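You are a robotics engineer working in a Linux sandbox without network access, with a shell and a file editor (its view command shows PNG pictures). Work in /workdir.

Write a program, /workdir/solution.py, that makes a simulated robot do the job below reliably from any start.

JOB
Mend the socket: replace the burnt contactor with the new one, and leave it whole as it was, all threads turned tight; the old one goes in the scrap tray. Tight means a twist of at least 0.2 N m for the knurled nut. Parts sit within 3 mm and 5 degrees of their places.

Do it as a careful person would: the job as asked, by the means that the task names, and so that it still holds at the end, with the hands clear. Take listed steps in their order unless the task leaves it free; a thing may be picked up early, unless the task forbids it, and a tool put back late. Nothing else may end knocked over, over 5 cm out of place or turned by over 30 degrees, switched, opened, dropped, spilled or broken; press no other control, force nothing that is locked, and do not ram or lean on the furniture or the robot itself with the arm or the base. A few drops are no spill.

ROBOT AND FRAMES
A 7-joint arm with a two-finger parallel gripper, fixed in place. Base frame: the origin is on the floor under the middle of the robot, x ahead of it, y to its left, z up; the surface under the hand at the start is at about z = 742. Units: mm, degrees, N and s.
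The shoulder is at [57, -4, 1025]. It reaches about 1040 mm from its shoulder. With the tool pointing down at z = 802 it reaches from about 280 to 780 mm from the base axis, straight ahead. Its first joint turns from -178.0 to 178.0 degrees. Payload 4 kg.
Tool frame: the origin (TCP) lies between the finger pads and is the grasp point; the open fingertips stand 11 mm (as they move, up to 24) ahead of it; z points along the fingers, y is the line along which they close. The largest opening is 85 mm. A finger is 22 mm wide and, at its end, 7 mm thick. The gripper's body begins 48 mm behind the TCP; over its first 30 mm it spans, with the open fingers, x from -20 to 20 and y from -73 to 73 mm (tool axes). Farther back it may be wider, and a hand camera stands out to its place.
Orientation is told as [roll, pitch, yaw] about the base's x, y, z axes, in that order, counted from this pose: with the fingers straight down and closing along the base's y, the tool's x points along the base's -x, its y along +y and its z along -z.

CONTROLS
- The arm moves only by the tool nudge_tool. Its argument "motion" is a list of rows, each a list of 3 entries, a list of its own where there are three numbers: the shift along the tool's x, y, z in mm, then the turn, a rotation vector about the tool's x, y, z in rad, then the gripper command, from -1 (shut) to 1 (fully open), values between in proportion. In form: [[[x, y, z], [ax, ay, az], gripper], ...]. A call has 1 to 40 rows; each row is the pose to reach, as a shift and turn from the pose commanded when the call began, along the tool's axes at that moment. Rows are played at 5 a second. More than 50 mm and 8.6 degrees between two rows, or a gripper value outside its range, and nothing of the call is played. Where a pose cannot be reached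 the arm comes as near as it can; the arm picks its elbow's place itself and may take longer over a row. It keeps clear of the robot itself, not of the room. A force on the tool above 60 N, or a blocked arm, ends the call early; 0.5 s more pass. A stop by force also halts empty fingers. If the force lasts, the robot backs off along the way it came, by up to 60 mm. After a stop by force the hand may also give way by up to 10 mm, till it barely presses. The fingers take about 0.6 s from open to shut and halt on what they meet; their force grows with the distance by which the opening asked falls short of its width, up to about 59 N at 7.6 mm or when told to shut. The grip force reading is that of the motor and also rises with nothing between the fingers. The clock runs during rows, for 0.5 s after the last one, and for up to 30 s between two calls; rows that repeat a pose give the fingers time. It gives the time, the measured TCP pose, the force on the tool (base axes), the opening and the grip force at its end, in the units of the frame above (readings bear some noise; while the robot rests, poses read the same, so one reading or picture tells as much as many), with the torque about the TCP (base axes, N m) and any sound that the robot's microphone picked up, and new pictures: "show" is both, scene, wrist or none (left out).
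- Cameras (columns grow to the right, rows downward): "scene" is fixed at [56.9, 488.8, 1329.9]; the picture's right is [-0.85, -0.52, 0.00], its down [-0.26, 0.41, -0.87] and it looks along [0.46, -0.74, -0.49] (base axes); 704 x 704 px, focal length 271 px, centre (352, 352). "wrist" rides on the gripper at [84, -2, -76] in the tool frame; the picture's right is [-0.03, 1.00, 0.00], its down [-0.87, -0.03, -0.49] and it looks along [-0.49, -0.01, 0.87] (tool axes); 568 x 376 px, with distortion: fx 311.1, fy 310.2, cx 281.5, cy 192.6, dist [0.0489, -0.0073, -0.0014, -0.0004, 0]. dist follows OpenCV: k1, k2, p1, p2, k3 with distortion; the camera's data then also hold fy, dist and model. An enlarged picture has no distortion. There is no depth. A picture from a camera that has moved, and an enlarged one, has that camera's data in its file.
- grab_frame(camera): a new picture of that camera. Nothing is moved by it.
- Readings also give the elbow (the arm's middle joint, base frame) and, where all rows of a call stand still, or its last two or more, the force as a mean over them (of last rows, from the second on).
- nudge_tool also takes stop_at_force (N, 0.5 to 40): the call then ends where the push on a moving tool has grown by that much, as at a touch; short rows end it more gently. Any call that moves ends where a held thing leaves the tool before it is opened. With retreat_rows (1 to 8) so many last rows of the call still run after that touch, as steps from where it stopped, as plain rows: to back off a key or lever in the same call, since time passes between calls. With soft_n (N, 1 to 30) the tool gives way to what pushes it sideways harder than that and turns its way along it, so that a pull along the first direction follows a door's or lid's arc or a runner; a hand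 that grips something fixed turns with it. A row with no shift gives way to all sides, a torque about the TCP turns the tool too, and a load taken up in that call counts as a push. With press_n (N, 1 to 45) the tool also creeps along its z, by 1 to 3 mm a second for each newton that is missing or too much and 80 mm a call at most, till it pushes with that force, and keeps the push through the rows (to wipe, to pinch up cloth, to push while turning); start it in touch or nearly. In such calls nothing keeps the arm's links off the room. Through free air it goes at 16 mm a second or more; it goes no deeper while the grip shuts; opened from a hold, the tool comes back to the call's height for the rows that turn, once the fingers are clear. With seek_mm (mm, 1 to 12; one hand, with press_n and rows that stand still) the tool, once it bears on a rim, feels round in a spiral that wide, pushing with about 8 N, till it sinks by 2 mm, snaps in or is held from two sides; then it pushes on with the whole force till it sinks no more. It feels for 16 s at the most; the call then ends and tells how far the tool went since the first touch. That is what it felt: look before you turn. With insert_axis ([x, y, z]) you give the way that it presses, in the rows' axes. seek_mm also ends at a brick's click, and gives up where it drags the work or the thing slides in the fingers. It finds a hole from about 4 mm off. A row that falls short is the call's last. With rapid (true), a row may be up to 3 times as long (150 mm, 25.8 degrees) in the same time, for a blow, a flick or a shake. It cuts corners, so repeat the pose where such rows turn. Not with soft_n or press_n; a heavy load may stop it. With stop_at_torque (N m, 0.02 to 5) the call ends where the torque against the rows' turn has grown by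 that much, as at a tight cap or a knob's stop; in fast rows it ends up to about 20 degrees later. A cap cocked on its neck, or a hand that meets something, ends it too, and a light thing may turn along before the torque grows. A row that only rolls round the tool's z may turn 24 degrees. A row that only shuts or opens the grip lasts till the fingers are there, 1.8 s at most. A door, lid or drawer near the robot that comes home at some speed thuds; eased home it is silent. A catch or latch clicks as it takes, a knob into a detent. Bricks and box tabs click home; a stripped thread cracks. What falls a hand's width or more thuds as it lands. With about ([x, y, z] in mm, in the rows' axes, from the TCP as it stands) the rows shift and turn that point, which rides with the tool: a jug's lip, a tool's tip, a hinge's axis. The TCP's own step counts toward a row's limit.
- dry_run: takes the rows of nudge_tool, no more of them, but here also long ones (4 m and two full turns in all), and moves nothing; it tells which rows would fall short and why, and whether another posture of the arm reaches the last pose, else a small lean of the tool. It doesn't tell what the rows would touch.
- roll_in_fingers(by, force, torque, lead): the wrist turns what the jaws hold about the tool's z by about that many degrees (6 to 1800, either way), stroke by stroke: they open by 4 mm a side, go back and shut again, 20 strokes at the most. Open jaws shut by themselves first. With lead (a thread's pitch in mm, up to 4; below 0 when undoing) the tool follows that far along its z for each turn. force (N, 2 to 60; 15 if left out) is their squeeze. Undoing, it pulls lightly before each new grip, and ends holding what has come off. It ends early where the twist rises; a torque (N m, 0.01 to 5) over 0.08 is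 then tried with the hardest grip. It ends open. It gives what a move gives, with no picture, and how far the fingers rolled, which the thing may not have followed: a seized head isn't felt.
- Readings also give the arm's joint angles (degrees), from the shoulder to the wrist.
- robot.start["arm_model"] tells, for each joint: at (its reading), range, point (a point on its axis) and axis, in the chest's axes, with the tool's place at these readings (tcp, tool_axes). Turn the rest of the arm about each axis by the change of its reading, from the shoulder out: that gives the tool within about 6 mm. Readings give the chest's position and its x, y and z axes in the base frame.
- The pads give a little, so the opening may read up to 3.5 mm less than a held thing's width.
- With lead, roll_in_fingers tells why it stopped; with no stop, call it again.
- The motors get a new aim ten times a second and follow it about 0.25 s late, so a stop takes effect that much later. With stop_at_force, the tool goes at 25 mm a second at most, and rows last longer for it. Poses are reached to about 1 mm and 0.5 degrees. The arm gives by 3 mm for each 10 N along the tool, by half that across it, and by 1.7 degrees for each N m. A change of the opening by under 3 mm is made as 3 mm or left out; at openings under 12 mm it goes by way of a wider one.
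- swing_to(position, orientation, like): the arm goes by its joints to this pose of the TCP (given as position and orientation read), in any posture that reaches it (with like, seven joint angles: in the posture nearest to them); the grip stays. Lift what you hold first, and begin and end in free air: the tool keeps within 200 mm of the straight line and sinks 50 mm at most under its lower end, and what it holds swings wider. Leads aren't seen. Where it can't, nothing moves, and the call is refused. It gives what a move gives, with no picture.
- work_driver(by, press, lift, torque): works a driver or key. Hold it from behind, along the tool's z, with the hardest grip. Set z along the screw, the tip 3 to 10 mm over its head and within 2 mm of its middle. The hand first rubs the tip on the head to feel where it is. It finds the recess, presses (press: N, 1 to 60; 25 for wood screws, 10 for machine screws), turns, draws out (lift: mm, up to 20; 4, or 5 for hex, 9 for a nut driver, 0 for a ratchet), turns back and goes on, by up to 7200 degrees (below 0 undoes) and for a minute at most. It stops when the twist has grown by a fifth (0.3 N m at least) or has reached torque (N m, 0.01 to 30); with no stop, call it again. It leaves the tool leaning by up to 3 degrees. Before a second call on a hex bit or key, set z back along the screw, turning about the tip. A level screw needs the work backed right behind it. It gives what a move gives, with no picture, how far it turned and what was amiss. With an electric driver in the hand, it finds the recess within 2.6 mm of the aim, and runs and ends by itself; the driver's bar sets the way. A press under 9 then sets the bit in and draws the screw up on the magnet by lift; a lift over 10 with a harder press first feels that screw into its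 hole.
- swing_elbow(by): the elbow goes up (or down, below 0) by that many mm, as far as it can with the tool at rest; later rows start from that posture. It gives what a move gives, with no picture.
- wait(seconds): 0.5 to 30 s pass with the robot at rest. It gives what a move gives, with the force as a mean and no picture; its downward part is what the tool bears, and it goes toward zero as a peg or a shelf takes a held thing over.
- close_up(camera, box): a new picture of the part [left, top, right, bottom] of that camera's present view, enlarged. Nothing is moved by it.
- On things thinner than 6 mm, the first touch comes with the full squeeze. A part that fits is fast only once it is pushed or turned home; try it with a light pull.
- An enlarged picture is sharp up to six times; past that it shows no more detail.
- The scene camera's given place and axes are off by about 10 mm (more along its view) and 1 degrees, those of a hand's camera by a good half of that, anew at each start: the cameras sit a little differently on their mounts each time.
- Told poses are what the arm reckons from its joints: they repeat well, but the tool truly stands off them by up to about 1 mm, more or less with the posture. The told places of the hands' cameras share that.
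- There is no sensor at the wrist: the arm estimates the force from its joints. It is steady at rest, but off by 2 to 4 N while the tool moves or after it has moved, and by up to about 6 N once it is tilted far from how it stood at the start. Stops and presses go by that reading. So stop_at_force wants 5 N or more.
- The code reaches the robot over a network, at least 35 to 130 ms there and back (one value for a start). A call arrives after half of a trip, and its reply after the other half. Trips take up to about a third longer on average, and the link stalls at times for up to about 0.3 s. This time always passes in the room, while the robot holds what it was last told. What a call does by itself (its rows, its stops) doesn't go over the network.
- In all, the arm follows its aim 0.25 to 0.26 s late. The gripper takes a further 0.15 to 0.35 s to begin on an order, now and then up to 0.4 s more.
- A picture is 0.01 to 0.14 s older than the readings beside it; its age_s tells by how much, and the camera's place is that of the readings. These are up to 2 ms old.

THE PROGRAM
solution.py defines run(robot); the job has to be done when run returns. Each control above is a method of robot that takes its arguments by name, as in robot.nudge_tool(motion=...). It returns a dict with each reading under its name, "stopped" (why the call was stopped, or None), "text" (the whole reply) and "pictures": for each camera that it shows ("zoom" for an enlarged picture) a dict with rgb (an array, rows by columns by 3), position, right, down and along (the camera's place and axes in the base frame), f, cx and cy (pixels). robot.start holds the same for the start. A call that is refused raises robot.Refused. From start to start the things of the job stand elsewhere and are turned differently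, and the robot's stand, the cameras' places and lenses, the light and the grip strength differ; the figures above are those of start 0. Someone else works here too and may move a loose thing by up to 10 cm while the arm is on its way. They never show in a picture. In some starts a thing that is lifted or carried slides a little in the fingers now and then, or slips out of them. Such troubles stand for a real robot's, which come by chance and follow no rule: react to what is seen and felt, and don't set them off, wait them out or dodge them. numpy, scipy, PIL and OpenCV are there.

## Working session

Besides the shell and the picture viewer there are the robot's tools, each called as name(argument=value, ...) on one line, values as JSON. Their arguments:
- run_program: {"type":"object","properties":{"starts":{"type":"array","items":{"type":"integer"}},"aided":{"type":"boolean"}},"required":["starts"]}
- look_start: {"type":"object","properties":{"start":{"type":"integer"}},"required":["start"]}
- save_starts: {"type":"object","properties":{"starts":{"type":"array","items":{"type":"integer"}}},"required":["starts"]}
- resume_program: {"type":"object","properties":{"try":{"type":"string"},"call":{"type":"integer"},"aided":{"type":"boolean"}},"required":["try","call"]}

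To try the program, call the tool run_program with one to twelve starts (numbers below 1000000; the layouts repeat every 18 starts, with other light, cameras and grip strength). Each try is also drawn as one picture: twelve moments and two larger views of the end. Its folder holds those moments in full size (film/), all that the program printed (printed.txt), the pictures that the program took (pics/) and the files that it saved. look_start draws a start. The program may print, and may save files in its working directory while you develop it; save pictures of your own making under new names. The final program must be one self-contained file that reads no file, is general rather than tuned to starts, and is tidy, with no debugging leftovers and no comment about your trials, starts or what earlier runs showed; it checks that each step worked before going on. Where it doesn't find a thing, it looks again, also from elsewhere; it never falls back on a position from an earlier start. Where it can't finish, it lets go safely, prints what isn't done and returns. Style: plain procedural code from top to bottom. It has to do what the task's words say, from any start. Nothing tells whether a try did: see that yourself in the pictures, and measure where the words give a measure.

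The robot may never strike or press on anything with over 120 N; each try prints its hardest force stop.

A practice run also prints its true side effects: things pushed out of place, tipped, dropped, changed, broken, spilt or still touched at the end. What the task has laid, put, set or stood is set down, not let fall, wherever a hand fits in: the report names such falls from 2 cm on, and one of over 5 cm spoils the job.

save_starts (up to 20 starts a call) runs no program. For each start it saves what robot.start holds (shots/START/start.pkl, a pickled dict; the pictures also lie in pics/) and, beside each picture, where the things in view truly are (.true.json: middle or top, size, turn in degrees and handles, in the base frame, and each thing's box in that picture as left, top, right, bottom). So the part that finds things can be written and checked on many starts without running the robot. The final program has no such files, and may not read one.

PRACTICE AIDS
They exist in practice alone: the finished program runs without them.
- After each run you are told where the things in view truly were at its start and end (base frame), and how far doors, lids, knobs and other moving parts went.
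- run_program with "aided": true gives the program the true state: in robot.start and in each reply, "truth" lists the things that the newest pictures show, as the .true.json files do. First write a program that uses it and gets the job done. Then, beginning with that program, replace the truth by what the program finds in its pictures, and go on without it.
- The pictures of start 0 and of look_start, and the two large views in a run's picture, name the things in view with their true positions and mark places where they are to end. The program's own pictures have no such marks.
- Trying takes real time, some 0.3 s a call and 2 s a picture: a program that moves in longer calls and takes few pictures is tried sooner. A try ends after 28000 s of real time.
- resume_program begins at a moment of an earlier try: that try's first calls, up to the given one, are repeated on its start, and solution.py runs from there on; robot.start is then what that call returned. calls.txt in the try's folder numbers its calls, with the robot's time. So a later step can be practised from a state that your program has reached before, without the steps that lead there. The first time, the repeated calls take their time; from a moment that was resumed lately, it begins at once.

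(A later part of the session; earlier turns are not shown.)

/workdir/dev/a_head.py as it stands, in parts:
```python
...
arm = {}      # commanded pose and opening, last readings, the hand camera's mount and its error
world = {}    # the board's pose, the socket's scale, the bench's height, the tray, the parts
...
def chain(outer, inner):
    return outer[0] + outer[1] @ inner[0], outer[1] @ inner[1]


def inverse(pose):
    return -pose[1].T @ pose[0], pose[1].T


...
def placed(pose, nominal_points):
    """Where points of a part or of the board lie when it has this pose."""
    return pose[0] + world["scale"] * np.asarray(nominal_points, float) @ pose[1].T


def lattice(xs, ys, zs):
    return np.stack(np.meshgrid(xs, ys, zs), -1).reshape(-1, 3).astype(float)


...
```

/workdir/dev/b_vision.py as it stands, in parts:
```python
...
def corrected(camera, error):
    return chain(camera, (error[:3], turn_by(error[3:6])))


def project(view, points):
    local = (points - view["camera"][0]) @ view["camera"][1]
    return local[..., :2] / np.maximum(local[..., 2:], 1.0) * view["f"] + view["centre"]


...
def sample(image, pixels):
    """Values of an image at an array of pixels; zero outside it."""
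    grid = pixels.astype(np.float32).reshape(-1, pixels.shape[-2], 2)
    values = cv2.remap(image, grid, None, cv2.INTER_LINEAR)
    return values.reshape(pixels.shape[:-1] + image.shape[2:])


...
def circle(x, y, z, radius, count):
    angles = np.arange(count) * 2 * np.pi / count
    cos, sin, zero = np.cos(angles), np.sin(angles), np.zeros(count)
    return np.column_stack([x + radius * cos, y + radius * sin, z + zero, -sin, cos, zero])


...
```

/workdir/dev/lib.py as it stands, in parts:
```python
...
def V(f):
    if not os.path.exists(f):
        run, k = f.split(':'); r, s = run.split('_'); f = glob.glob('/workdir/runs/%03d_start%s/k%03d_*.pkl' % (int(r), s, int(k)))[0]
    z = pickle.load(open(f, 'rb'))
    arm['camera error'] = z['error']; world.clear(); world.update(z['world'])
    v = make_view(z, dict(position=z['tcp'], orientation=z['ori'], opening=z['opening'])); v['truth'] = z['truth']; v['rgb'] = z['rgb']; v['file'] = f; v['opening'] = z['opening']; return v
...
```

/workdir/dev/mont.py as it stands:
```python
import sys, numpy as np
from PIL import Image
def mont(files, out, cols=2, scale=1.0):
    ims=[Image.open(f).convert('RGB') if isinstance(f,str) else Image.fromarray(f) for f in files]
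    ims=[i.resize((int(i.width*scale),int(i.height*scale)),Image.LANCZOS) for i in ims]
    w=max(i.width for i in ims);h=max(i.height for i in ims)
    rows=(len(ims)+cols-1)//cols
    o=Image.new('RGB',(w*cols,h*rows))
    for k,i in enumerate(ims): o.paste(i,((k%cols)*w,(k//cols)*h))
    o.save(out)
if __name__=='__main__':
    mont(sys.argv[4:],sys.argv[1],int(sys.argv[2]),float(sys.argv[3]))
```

```bash
cd /workdir; cat dev/e_job.py; cat dev/z_dev.py
```

```text
# ---------------------------------------------------------------- handling a part

def hand_for(part, pose):
    """The hand's pose that gives the held part this pose."""
    return chain(pose, inverse(part["hold"]))


def height_over(part, pose):
    return chain(hand_pose(), part["hold"])[0][2] - pose[0][2]


def take_hold(part):
    """Note how a part sits in the fingers, counting its turn as near to theirs as its shape allows."""
    point, rotation = chain(inverse(hand_pose()), part["pose"])
    angle = heading((TOOL_DOWN @ rotation)[:, 0])
    spare = angle if part["shape"] == "nut" else angle - wrap(angle, SHAPES[part["shape"]]["repeat"])
    part.update(hold=(point, rotation @ turn("z", -spare)), fitted=False)


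def still_held(part):
    """If the part has left the fingers, note it as lying somewhere under them."""
    if part["hold"] and not holding():
        point, rotation = chain(hand_pose(), part["hold"])
        part.update(hold=None, pose=(at_height(point, world["bench"]), turn("z", heading(rotation[:, 0]))))
    return part["hold"] is not None


def check_hold(robot, part):
    """See how the part sits in the fingers now. False if it is gone."""
    if not still_held(part):
        return False
    guess = chain(hand_pose(), part["hold"])
    view = shoot(robot, placed(guess, corners(part["shape"])), 12)
    pose, quality = fit_pose([view], part["shape"], guess, RESTING)
    if quality < 0.6 or np.linalg.norm(pose[0] - guess[0]) > 0.5:
        points = guess[0] + lattice(steps(12, 1), [0], np.arange(-4, 12.1, 2)) @ view["tool"][1].T
        rotations = [turn_by(angle * view["tool"][1][:, 1]) @ guess[1] for angle in steps(20, 4)]
        pose, quality = best_pose(view, part, points, rotations, 1, FREE)
    if quality > 0.5:
        part["hold"] = chain(inverse(view["tool"]), pose)
    return True


def let_go(robot, part):
    """Open the fingers a little and rise clear of the part."""
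    part.update(pose=chain(hand_pose(), part["hold"]), hold=None)
    grip(robot, arm["reply"]["opening"] + 10)
    move(robot, over(arm["aim"], 55), step=15)


def pick(robot, part):
    """Find a part, take it, and lift it clear of where it lay."""
    for _ in range(6):
        locate(robot, part)
        grasp, width = plan_grasp(part)
        rise = 10 + world["scale"] * SHAPES[part["shape"]]["depth"] * part["fitted"]
        grip(robot, width + 12)
        travel(robot, over(grasp, 22))
        if not move(robot, grasp, step=4, stop_at_force=8):
            move(robot, raised(arm["aim"], 2))
        if hand_pose()[0][2] - grasp[0][2] < 7:
            grip(robot, width - 10)
            if abs(arm["reply"]["opening"] - width) < 4:
                view = shoot(robot, placed(part["pose"], corners(part["shape"])), 12)
                points = part["pose"][0] + lattice(steps(4, 1), steps(3, 1), [0]) @ grasp[1].T
                pose, quality = best_pose(view, part, points, [part["pose"][1]], 1, RESTING)
                if quality > 0.55:
                    part["pose"] = pose
                    take_hold(part)
                    if move(robot, over(arm["aim"], rise), step=4) and holding():
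                        return
                    part["hold"] = None
            grip(robot, width + 12)
        move(robot, over(grasp, 55), step=15)
    raise GiveUp("the %s could not be taken" % part["name"])


def carry(robot, part, pose):
    """Bring the held part to a pose in free air. False if it was lost on the way."""
    if still_held(part):
        travel(robot, hand_for(part, raised(pose, 6)))
    if check_hold(robot, part):
        move(robot, hand_for(part, pose))
    return still_held(part)


def set_down(robot, part, pose):
    """Lower the held part till it touches, and let go if that is at the expected height."""
    if move(robot, hand_for(part, raised(pose, 4)), step=5, stop_at_force=8):
        move(robot, hand_for(part, raised(pose, -5)), step=1.5, stop_at_force=6)
    if not still_held(part) or height_over(part, pose) > 4.5:
        return False
    let_go(robot, part)
    return True


def put_aside(robot, part, spots):
    """Set the held part down on the first of these spots that proves free."""
    for spot in spots:
        wrist = wrist_angle(hand_for(part, spot))
        spot = spot[0], turn("z", np.clip(wrist, WRIST_RANGE[0] + 15, WRIST_RANGE[1] - 15) - wrist) @ spot[1]
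        if carry(robot, part, raised(spot, 25)) and set_down(robot, part, spot):
            return True
        if not still_held(part):
            return False
    raise GiveUp("every spot tried for the %s was taken" % part["name"])


def take_off(robot, part):
    """Take a part and lay it on the mat."""
    for _ in range(5):
        spots = free_spots(robot, part)
        pick(robot, part)
        if put_aside(robot, part, spots):
            return
    raise GiveUp("the %s kept slipping from the fingers" % part["name"])


def tray_pose(part):
    """The held part's pose on the tray's floor, with the fingers opening along the tray."""
    (middle, rotation), _ = world["tray"]
    along = rotation @ upright(90) @ part["hold"][1]
    poses = [(middle + TRAY_FLOOR * UP, turn("z", heading(along[:, 0]) + angle)) for angle in (0, 180)]
    pose = max(poses, key=lambda pose: abs(wrist_angle(hand_for(part, pose)) - 180))
    wrist = wrist_angle(hand_for(part, pose))
    pose = pose[0], turn("z", np.clip(wrist, *WRIST_RANGE) - wrist) @ pose[1]
    while headroom(hand_for(part, pose)) < 70 and lean(pose[1]) < 25:
        pose = pose[0], turn_by(turn("z", bearing(middle)) @ [0, -2, 0]) @ pose[1]
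    return pose


def in_tray(part):
    return part["pose"] is not None and distance_to(world["tray"], part["pose"][0] + 8 * UP) < -5


def scrap(robot, part):
    """Take a part and set it down in the scrap tray."""
    for _ in range(6):
        spots = free_spots(robot, part)
        find_tray(robot)
        pick(robot, part)
        pose = tray_pose(part)
        if carry(robot, part, raised(pose, 36)) and tray_in_place(robot, part) and set_down(robot, part, pose):
            grip(robot, 85)
            if see_part(robot, part, part["pose"]) and in_tray(part):
                return
        if still_held(part):
            put_aside(robot, part, spots)
    raise GiveUp("the %s could not be set into the tray" % part["name"])


def insert(robot, part, seat):
    """Feel the held part into its seat and push it home. The fingers stay shut."""
    depth = SHAPES[part["shape"]]["depth"] * world["scale"]
    for offset in FEELING:
        pose = chain(seat, (np.array([*offset, 0.0]), np.eye(3)))
        if not carry(robot, part, raised(pose, depth + 4)):
            return False
        move(robot, hand_for(part, raised(pose, depth - 6)), step=1, stop_at_force=6)
        if still_held(part) and height_over(part, pose) < depth - min(3.5, depth / 2):
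            for force in (7, 20, 40):
                move(robot, hand_for(part, raised(pose, -2 - 0.35 * force)), step=2.5, stop_at_force=force)
                if not still_held(part) or height_over(part, pose) < 2:
                    return still_held(part)
        if not still_held(part):
            return False
        move(robot, hand_for(part, raised(pose, depth + 10)), step=4)
    return False


def sits_home(part):
    point, rotation = chain(inverse(home(part)), part["pose"])
    skew = wrap(heading(rotation[:, 0]), SHAPES[part["shape"]]["repeat"])
    return np.linalg.norm(point) < 2.8 and lean(rotation) < 3 and abs(skew) < 4


def refit(robot, part, guide=None):
    """Put a part into the socket and see that it sits there. It follows the part that guides it."""
    for _ in range(6):
        pick(robot, part)
        if abs(part["hold"][1][1, 1]) < 0.7:
            put_aside(robot, part, free_spots(robot, part))
            continue
        seat = home(part)
        if guide:
            seat = at_height(guide["pose"][0], seat[0][2]), seat[1]
        if insert(robot, part, seat):
            let_go(robot, part)
            grip(robot, 85)
            part["fitted"] = True
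            if see_part(robot, part, seat) and sits_home(part):
                return
        elif still_held(part):
            put_aside(robot, part, free_spots(robot, part))
    raise GiveUp("the %s would not go into its seat" % part["name"])


# ---------------------------------------------------------------- the nuts

def nut_width():
    return SHAPES["nut"]["size"][1] * world["scale"]


def on_stud(nut, height):
    """Note that a nut is on its stud, this far over its seat."""
    nut.update(height=height, pose=raised(home(nut), height * world["scale"]), hold=None, fitted=True)


def round_nut(nut, wrist):
    """The hand's pose on the head of a nut that is on its stud."""
    point = nut["pose"][0] + (SHAPES["nut"]["tips"] * world["scale"] + tip_reach(nut_width())) * UP
    return point, upright(bearing(point) + wrist)


def leave_nut(robot):
    grip(robot, nut_width() + 9)
    move(robot, over((arm["aim"][0], upright(bearing(arm["aim"][0]) + wrist_angle(arm["aim"]))), 25))


def gauge_nut(robot, nut):
    """See how high a nut stands on its stud, from the line of sight to the hole in its top."""
    for wrist in (250, 160, 70):
        travel(robot, over(round_nut(nut, wrist), 30))
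        grip(robot, 60)
        top = placed(nut["pose"], [0, 0, SHAPES["nut"]["size"][2]])
        view = shoot(robot, top[None], 25)
        for hole in find_discs(view, top, 8, 3 * world["scale"], -1):
            sight = hole - view["camera"][0]
            nearest = hole + sight * ((top - hole)[:2] @ sight[:2]) / (sight[:2] @ sight[:2])
            if flat_distance(nearest, top) < 1.5:
                on_stud(nut, nut["height"] + (nearest[2] - top[2]) / world["scale"])
                return
    raise GiveUp("the %s does not show upright on its stud" % nut["name"])


def turn_nut(robot, nut, first, last, squeeze, pull=0.0, swivel=24.0, **options):
    """Grip a nut at one wrist angle and turn it to another. False if the twist stopped it."""
    grip(robot, nut_width() + 9)
    if np.linalg.norm(arm["aim"][0] - round_nut(nut, first)[0]) > 8:
        travel(robot, over(round_nut(nut, np.clip(wrist_angle(arm["aim"]), *STROKE)), 22))
        if not move(robot, round_nut(nut, wrist_angle(arm["aim"])), step=5, stop_at_force=10):
            raise GiveUp("the fingers met something beside the " + nut["name"])
    move(robot, round_nut(nut, first), swivel=24)
    grip(robot, nut_width() - squeeze)
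    if not holding():
        raise GiveUp("the fingers did not meet the " + nut["name"])
    before = nut["height"]
    on_stud(nut, min(before + PITCH * (last - first) / 360, THREAD_LENGTH))
    if move(robot, raised(round_nut(nut, last), pull), swivel=swivel, **options):
        return True
    on_stud(nut, min(before + PITCH * (wrist_angle(hand_pose()) - first) / 360, THREAD_LENGTH))
    return False


def comes_off(robot, nut):
    """Pull lightly on the gripped nut: does the hand follow?"""
    start = arm["aim"]
    move(robot, raised(start, 3.5), step=2)
    if hand_pose()[0][2] > start[0][2] + 1.8:
        return True
    move(robot, start)
    return False


def undo_nut(robot, nut):
    """Screw a nut off its stud and stand it on the mat."""
    spots = free_spots(robot, nut)
    for squeeze in (6, 10, 10):
        gauge_nut(robot, nut)
        for stroke in range(int((THREAD_LENGTH - nut["height"]) / PITCH * 360 / np.ptp(STROKE)) + 4):
            near_end = nut["height"] > THREAD_LENGTH - 2.2 * PITCH
            turn_nut(robot, nut, *STROKE, squeeze if stroke else 10, pull=2.0 * near_end)
            if near_end and hand_pose()[0][2] > arm["aim"][0][2] - 1.4 and comes_off(robot, nut):
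                nut["pose"] = raised(nut["pose"], hand_pose()[0][2] - round_nut(nut, 0)[0][2])
                take_hold(nut)
                grip(robot, nut_width() - 10)
                move(robot, over(arm["aim"], 10), step=3)
                if not put_aside(robot, nut, spots):
                    take_off(robot, nut)
                return
        leave_nut(robot)
    raise GiveUp("the %s would not come off" % nut["name"])


def start_nut(robot, nut):
    """Set a nut on its stud and turn it till the thread holds it."""
    for _ in range(6):
        pick(robot, nut)
        if insert(robot, nut, raised(home(nut), THREAD_LENGTH * world["scale"])):
            axis, start = home(nut)[0], arm["aim"]
            angles = np.arange(8, wrist_angle(start) - STROKE[0], 8)
            play(robot, [(axis + turn("z", -angle) @ (start[0] - axis) - (1 + PITCH * angle / 360) * UP,
                          turn("z", -angle) @ start[1]) for angle in angles])
            move(robot, raised(arm["aim"], 1))
            if still_held(nut) and not comes_off(robot, nut):
                on_stud(nut, THREAD_LENGTH - PITCH * angles[-1] / 360)
                leave_nut(robot)
                gauge_nut(robot, nut)
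                return
        if still_held(nut):
            move(robot, over(arm["aim"], 12), step=3)
            put_aside(robot, nut, free_spots(robot, nut))
    raise GiveUp("the %s would not take the thread" % nut["name"])


def run_down(robot, nut):
    """Screw a nut down to just short of its seat, so that it cannot tip the bridge."""
    for squeeze in (5, 6, 8, 10):
        while nut["height"] > 1.0:
            degrees = min(np.ptp(STROKE), (nut["height"] - 0.7) / PITCH * 360)
            if not turn_nut(robot, nut, STROKE[1], STROKE[1] - degrees, squeeze, stop_at_torque=TIGHT):
                break
        leave_nut(robot)
        gauge_nut(robot, nut)
        if nut["height"] < 1.3:
            return
    raise GiveUp("the %s sticks %.1f mm over its seat" % (nut["name"], nut["height"]))


def tighten(robot, nuts):
    """Turn the higher nut a little at a time, till each in turn bears the full twist."""
    firm = []
    for _ in range(24):
        nut = max((nut for nut in nuts if nut["name"] not in firm), key=lambda nut: nut["height"])
        turned = turn_nut(robot, nut, 300, 180, 6 if nut["height"] > -1 else 10, swivel=6, stop_at_torque=TIGHT)
        firm = [] if turned else [nut["name"]] + firm * (wrist_angle(hand_pose()) > 275)
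        leave_nut(robot)
        if len(firm) == len(nuts):
            break
    else:
        raise GiveUp("the nuts did not come up tight")
    for nut in nuts:
        gauge_nut(robot, nut)
        if abs(nut["height"]) > 2:
            raise GiveUp("the %s is tight %.1f mm off its seat" % (nut["name"], nut["height"]))


# ---------------------------------------------------------------- the job

def new_part(name, shape, x=0.0, burnt=False, fitted=True):
    part = dict(name=name, shape=shape, x=x, burnt=burnt, fitted=fitted, pose=None, hold=None, height=0.0)
    world["parts"].append(part)
    return part


def withdraw(robot):
    """Set down whatever is still held, open the fingers and raise the hand clear."""
    if any(still_held(part) for part in world["parts"]):
        move(robot, raised(arm["aim"], world["bench"] - arm["aim"][0][2]), step=4, stop_at_force=8)
    if holding():
        grip(robot, arm["reply"]["opening"] + 10)
    move(robot, over(arm["aim"], BENCH_ABOUT + 230 - arm["aim"][0][2]))


def run(robot):
    wake(robot)
    left = new_part("left nut", "nut", x=-STUD_X)
    right = new_part("right nut", "nut", x=STUD_X)
    bridge = new_part("finned bridge", "bridge")
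    pusher = new_part("pusher block", "pusher")
    frame = new_part("guide frame", "frame")
    burnt = new_part("burnt contactor", "contactor", burnt=True)
    spare = new_part("new contactor", "contactor", fitted=False)
    to_do = [
        ("find the socket", find_socket),
        ("find the scrap tray", find_tray),
        ("find the new contactor", locate, spare),
        ("undo the left nut", undo_nut, left),
        ("undo the right nut", undo_nut, right),
        ("take off the bridge", take_off, bridge),
        ("take off the pusher block", take_off, pusher),
        ("take off the guide frame", take_off, frame),
        ("put the burnt contactor in the scrap tray", scrap, burnt),
        ("fit the new contactor", refit, spare),
        ("refit the guide frame", refit, frame),
        ("refit the pusher block", refit, pusher, frame),
        ("refit the bridge", refit, bridge),
        ("start the left nut", start_nut, left),
        ("start the right nut", start_nut, right),
        ("run the right nut down", run_down, right),
        ("run the left nut down", run_down, left),
        ("tighten the nuts", tighten, [left, right]),
    ]
    try:
        while to_do:
            _, step, *things = to_do[0]
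            step(robot, *things)
            to_do.pop(0)
    except (GiveUp, robot.Refused) as trouble:
        print("Stopped: %s. Not done: %s." % (trouble, "; ".join(entry[0] for entry in to_do)))
    withdraw(robot)
# ---------------------------------------------------------------- DEV instrumentation
import pickle, traceback, inspect, time as _time
np.set_printoptions(suppress=True, linewidth=250, precision=1)
D = dict(n=0, depth=0, calls=0, truth=[], last={})
def log(*a):
    with open('log.txt', 'a') as f: print('%6.1f #%d' % (arm.get('reply', {}).get('clock', 0), D['calls']), ' ' * D['depth'], *a, file=f)
_STD = ('clock','position','orientation','wrist_force','moment','opening','finger_force','chest','elbow','joint','mean force')
def fmt(x):
    if isinstance(x, dict): return x.get('name', 'view')
    if isinstance(x, tuple) and len(x) == 2 and getattr(x[1], 'shape', None) == (3, 3):
        R = x[1] @ TOOL_DOWN if x[1][2, 2] < -0.3 else x[1]
        return '<%s %s%s>' % (x[0], 'T' if x[1][2, 2] < -0.3 else '', Rotation.from_matrix(R).as_euler('xyz', degrees=True))
    if isinstance(x, (tuple, list)): return '(' + ', '.join(fmt(v) for v in x[:6]) + ')'
    if isinstance(x, np.ndarray): return str(x) if x.size < 16 else 'arr%s' % (x.shape,)
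    if isinstance(x, float): return '%.2f' % x
    return '' if isinstance(x, Spy) else str(x)
class Spy:
    def __init__(self, robot): self.r = robot; self.start = robot.start; self.Refused = robot.Refused
    def __getattr__(self, name):
        def call(**kw):
            with open('states.pkl', 'ab') as f: pickle.dump((D['calls'], {k: v for k, v in arm.items() if k != 'reply'}, {k: v for k, v in world.items() if k != 'overview'}), f)
            r = getattr(self.r, name)(**kw); D['calls'] += 1
            if name == 'close_up':
                z = dict(r['pictures']['zoom']); D['n'] += 1
                tag = [f.function for f in inspect.stack()[2:8] if f.function not in ('w', 'shoot', 'survey')][0]
                z.update(tcp=arm['reply']['position'], ori=arm['reply']['orientation'], opening=arm['reply']['opening'], truth=r.get('truth'), error=arm['camera error'], world=world)
                pickle.dump(z, open('k%03d_%s.pkl' % (D['n'], tag), 'wb'))
                ch = []
                for t in r.get('truth') or []:
                    k = str((t['name'], t.get('centre', t.get('top')), t.get('foot_top_z', [0])[0], t.get('yaw'), t.get('tilt'))).replace('.0', '')
                    if k not in D['last'] and t['name'] != 'scrap': ch.append(k)
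                    D['last'][k] = 1
                log('PIC k%03d_%s' % (D['n'], tag), *ch)
            elif 'position' in r:
                extra = ' | '.join(l for l in r['text'].split('\n') if not l.startswith(_STD))
                extra = extra.replace("the force on the tool changed by as much as was asked; the commanded pose now lies on the row's line, as far along as the tool got", 'TOUCH')
                log('.', name[:5], len(kw.get('motion', [])), {k[5:]: v for k, v in kw.items() if k.startswith('stop')} or '', r['position'], r['orientation'], 'F', r['wrist_force'], 'Mz', r['moment'][2], 'op', r['opening'], r['finger_force'], 'J3,7', [int(r['joint angles'][j]) for j in (2, 6)], extra)
            return r
        return call
def _wrap(name, quiet=False):
    f = globals()[name]
    def w(*a, **k):
        if not quiet: log('>', name, *[fmt(x) for x in a])
        D['depth'] += 1; t0 = _time.process_time()
        try: r = f(*a, **k)
        finally: D['depth'] -= 1
        part = [x for x in a if isinstance(x, dict) and 'name' in x]
        state = ' '.join('%s=%s' % (key, fmt(part[0][key])) for key in (['hold'] if part[0]['hold'] else ['pose', 'height'] if part[0]['shape'] == 'nut' else ['pose'])) if part else ''
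        log('<', name, fmt(r) if r is not None else '', state)
        return r
    globals()[name] = w
for _n in 'find_socket find_tray locate undo_nut take_off scrap refit start_nut run_down tighten pick insert put_aside withdraw set_upright'.split():
    if _n in globals(): _wrap(_n)
for _n in 'best_pose tray_in_place fit_socket see_tray free_spots see_part check_hold take_hold set_down gauge_nut turn_nut comes_off sits_home height_over'.split():
    if _n in globals(): _wrap(_n, True)
_run = run
def run(robot):
    spy = Spy(robot)
    try:
        _run(spy)
        if 'after' in globals(): after(spy)
    except Exception:
        log(traceback.format_exc()); print(traceback.format_exc()[-400:])
    log('END')
```

```bash
cd /workdir; cat dev/lib.py dev/resume.py dev/L dev/ed.py dev/build.sh dev/t7.py; ls runs; ls runs/010_start13 | head -80
```

```text
import pickle, glob, time, sys, os
for _f in ['a_head.py','b_vision.py','c_motion.py','d_find.py','e_job.py']: exec(compile(open('/workdir/dev/' + _f).read(), _f, 'exec'))
sys.path.insert(0, '/workdir/dev')
from mont import mont
np.set_printoptions(suppress=True, linewidth=200, precision=2)
def V(f):
    if not os.path.exists(f):
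        run, k = f.split(':'); r, s = run.split('_'); f = glob.glob('/workdir/runs/%03d_start%s/k%03d_*.pkl' % (int(r), s, int(k)))[0]
    z = pickle.load(open(f, 'rb'))
    arm['camera error'] = z['error']; world.clear(); world.update(z['world'])
    v = make_view(z, dict(position=z['tcp'], orientation=z['ori'], opening=z['opening'])); v['truth'] = z['truth']; v['rgb'] = z['rgb']; v['file'] = f; v['opening'] = z['opening']; return v
def P(name): return [p for p in world['parts'] if name in p['name']][0]
def E(pose): return np.r_[pose[0], Rotation.from_matrix(pose[1]).as_euler('xyz', degrees=True)]
def draw(v, shape=None, pose=None, k=1):
    im = cv2.resize(v['rgb'], None, fx=k, fy=k, interpolation=cv2.INTER_CUBIC)
    if pose is not None:
        Pt, n, f, real = match_edges(v, shape, pose, 0.5); px = project(v, placed(pose, Pt))
        for p, q, r in zip(px, f, real):
            cv2.circle(im, tuple(int(round((x + 0.5) * k - 0.5)) for x in p), 1, (0, 255, 0) if r and np.linalg.norm(p - q) < 1 else (255, 255, 0) if r else (255, 0, 0), -1)
    return im
if __name__ == '__main__':
    mont([draw(V(f)) for f in sys.argv[3:]], '/tmp/m.png', int(sys.argv[1]), float(sys.argv[2]))
"""resume.py try call codefile : builds solution.py that restores the state at that call and runs resumed(robot)"""
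import sys, pickle, base64, subprocess, glob, os
r, s = sys.argv[1].split('_'); d = '/workdir/runs/%03d_start%s' % (int(r), s); call = int(sys.argv[2])
f = open(d + '/states.pkl', 'rb')
while True:
    n, a, w = pickle.load(f)
    if n == call: break
code = sys.argv[3]
if os.path.exists(code): code = open(code).read()
open('/workdir/dev/_resume.py', 'w').write('''
import base64
def P(name): return [p for p in world['parts'] if name in p['name']][0]
def _run(robot):
    a, w = pickle.loads(base64.b64decode(%r)); arm.update(a); world.update(w); arm['reply'] = robot.start; D['calls'] = %d
%s
''' % (base64.b64encode(pickle.dumps((a, w))), call, ''.join('    ' + l + '\n' for l in code.split('\n'))))
subprocess.run(['/workdir/dev/build.sh', '_resume.py'])
#!/usr/bin/env python3
import sys, re
r, s = sys.argv[1].split('_'); t0 = float(sys.argv[2]) if len(sys.argv) > 2 else 0; t1 = float(sys.argv[3]) if len(sys.argv) > 3 else 1e9
pat = sys.argv[4] if len(sys.argv) > 4 else ''
for l in open('/workdir/runs/%03d_start%s/log.txt' % (int(r), s)):
    m = re.match(r' *([\d.]+) #\d+', l)
    if m and not t0 <= float(m.group(1)) <= t1: continue
    l = re.sub(r' +', ' ', l).strip().replace('[ ', '[').replace(', ', ',').replace('-0. ', '0 ').replace(' 0. ', ' 0 ')
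    if pat == 'q':
        if ' . ' in l or 'best_pose' in l or 'locate' in l: continue
    elif not re.search(pat, l): continue
    l = re.sub(r'(put_aside \D*|free_spots )\(.*', r'\1', l)
    if 'best_pose' in l or 'height_over' in l: l = re.sub(r' (pose|hold)=.*', '', l)
    print(l[:210])
def sub(f, a, b):
    p = '/workdir/dev/' + f; s = open(p).read()
    assert s.count(a) == 1, (f, s.count(a), a[:60])
    open(p, 'w').write(s.replace(a, b))
def func(f, name, new):
    import re
    p = '/workdir/dev/' + f; s = open(p).read()
    m = re.search(r'^def %s\(.*?(?=\n\n\n|\n*\Z)' % name, s, re.S | re.M); assert m, name
    s = s[:m.start()] + new.strip('\n') + s[m.end():]
    open(p, 'w').write(re.sub(r'\n{4,}', '\n\n\n', s))
#!/bin/bash
cd /workdir/dev
python3 - "$@" <<'PY'
import sys
files = ['a_head.py','b_vision.py','c_motion.py','d_find.py','e_job.py'] + ([] if 'final' in sys.argv else ['z_dev.py']) + [a for a in sys.argv[1:] if a.endswith('.py')]
open('../solution.py','w').write('\n\n\n'.join(open(f).read().strip('\n') for f in files) + '\n')
PY
python3 -c "import ast;ast.parse(open('/workdir/solution.py').read())" && wc -l /workdir/solution.py
exec(open('/workdir/dev/lib.py').read().split("if __name__")[0])
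s = pickle.load(open('/workdir/runs/008_start0/start.pkl', 'rb')); m = s['arm_model']; print(m)
out = []
for f, z in (('10_13:2', 0), ('10_13:2', 10), ('10_4:2', 10)):
    v = V(f); xs = np.arange(-135, 135, 0.4); ys = np.arange(85, -85, -0.4)
    pts = placed(world['board'], lattice(xs, ys, [z])).reshape(len(ys), len(xs), 3)
    im = sample(v['image'], project(v, pts)).astype(np.uint8).copy()
    for x in range(-120, 121, 20):
        for y in range(-80, 81, 20): cv2.circle(im, (int((x + 135) / 0.4), int((85 - y) / 0.4)), 2 if x and y else 3, (255, 0, 0), -1)
    out.append(im)
out.append(cv2.resize(cv2.imread('/workdir/runs/006_start0/k014_bridge_scene.png')[:, :, ::-1], (425, 425)))
mont(out, '/tmp/m.png', 2, 1)
002_start0
003_start0
004_start0
005_start0
005_start18
006_start0
007_start0
008_start0
008_start1
008_start11
008_start13
008_start14
008_start16
008_start17
008_start3
008_start4
008_start7
008_start8
008_start9
009_start0
009_start1
009_start4
010_start0
010_start1
010_start13
010_start14
010_start4
010_start8
011_start0
calls.txt
film
film.png
k001_find_socket.pkl
k002_find_socket.pkl
k003_find_socket.pkl
k004_find_socket.pkl
k005_find_socket.pkl
k006_find_socket.pkl
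k007_find_socket.pkl
k008_find_tray.pkl
k009_locate.pkl
k010_see_part.pkl
k011_free_spots.pkl
k012_gauge_nut.pkl
k013_check_hold.pkl
k014_free_spots.pkl
k015_gauge_nut.pkl
k016_check_hold.pkl
k017_free_spots.pkl
k018_see_part.pkl
k019_pick.pkl
k020_check_hold.pkl
k021_free_spots.pkl
k022_see_part.pkl
k023_pick.pkl
k024_check_hold.pkl
k025_free_spots.pkl
k026_see_part.pkl
k027_pick.pkl
k028_check_hold.pkl
k029_free_spots.pkl
k030_find_tray.pkl
k031_see_part.pkl
k032_pick.pkl
k033_check_hold.pkl
k034_tray_in_place.pkl
k035_see_part.pkl
k036_see_part.pkl
k037_locate.pkl
k038_see_part.pkl
k039_pick.pkl
k040_check_hold.pkl
k041_see_part.pkl
k042_see_part.pkl
k043_pick.pkl
k044_check_hold.pkl
k045_see_part.pkl
k046_see_part.pkl
k047_pick.pkl
k048_check_hold.pkl
k049_see_part.pkl
k050_see_part.pkl
k051_pick.pkl
k052_check_hold.pkl
k053_see_part.pkl
k054_see_part.pkl
k055_pick.pkl
k056_check_hold.pkl
log.txt
pics
printed.txt
solution.py
```

View /workdir/start0/pics/000_wrist.png

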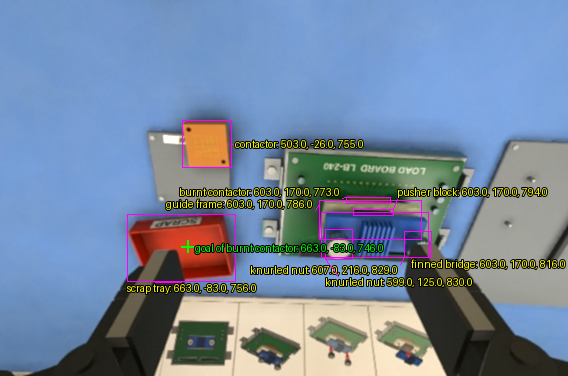

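View /workdir/start0/pics/000_scene.png

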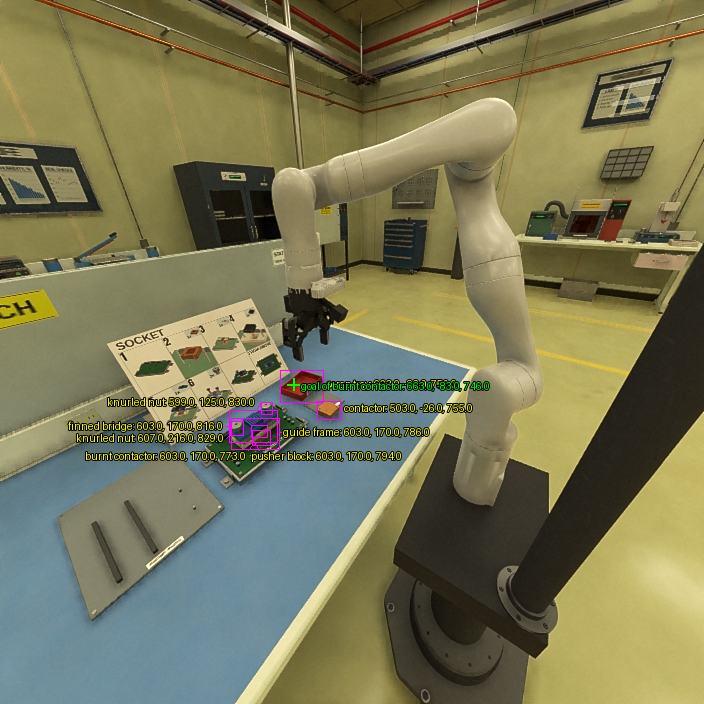

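```bash
cd /workdir; cat > dev/t7.py <<'EOF'
exec(open('/workdir/dev/lib.py').read().split("if __name__")[0])
out = []
def VV(f, later):
    V(later); w = dict(world); e = arm['camera error']; v = V(f); world.update(w); arm['camera error'] = e; v['camera'] = corrected(v['told'], e); return v
for f, z in (('10_13:1', 0), ('10_13:2', 0), ('10_13:2', 10), ('10_13:29', 0)):
    v = VV(f, '10_13:10'); xs = np.arange(-135, 135, 0.4); ys = np.arange(85, -85, -0.4)
    print(chain(inverse(world['board']), v['camera'])[0], world['scale'])
    pts = placed(world['board'], lattice(xs, ys, [z])).reshape(len(ys), len(xs), 3)
    im = sample(v['image'], project(v, pts)).astype(np.uint8).copy()
    for x in range(-120, 121, 20):
        for y in range(-80, 81, 20): cv2.circle(im, (int((x + 135) / 0.4), int((85 - y) / 0.4)), 1 if x and y else 3, (255, 0, 0), -1)
    out.append(im)
mont(out, '/tmp/m.png', 2, 1)
EOF
python3 dev/t7.py
```

```text
[-170.17 -255.4   444.34] 1.0810520428020176
[-11.36   4.82 329.32] 1.0810520428020176
[-11.36   4.82 329.32] 1.0810520428020176
[   6.52 -207.7   444.95] 1.0810520428020176
```

View /tmp/m.png

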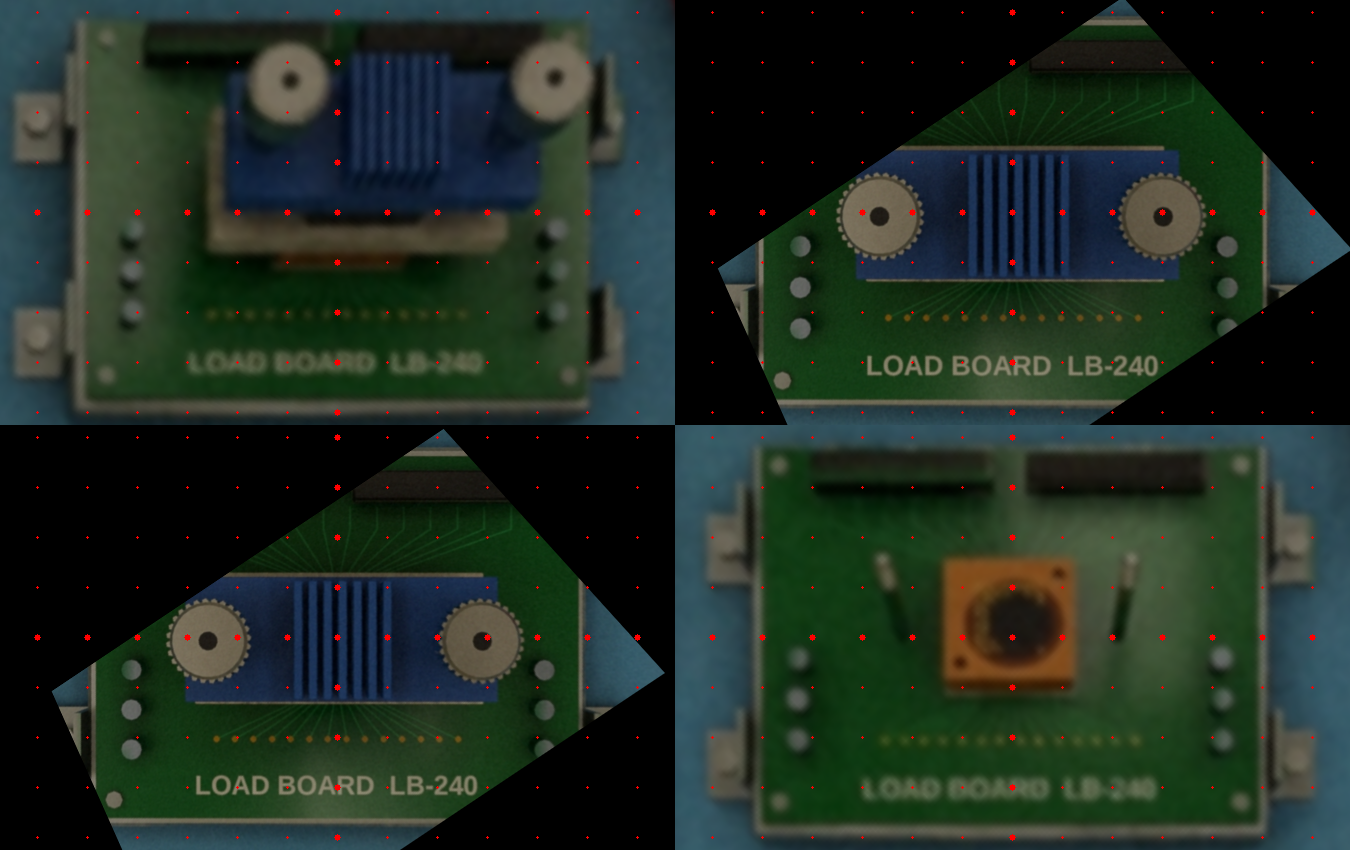

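```bash
cd /workdir; cp -r dev /tmp/dev_v1; mkdir -p old; cp -r dev old/dev_v1; python3 dev/lib.py 3 0.5 10_1:17 10_1:18 10_4:40 10_13:54 10_13:46 10_13:42; python3 -c "
exec(open('/workdir/dev/lib.py').read().split('if __name__')[0])
print(V('10_1:17')['rgb'].shape, V('10_13:29')['rgb'].shape)
import scipy; print(scipy.__version__, cv2.__version__, np.__version__)"
```

```text
(377, 568, 3) (377, 568, 3)
1.16.1 4.12.0 2.3.5
```

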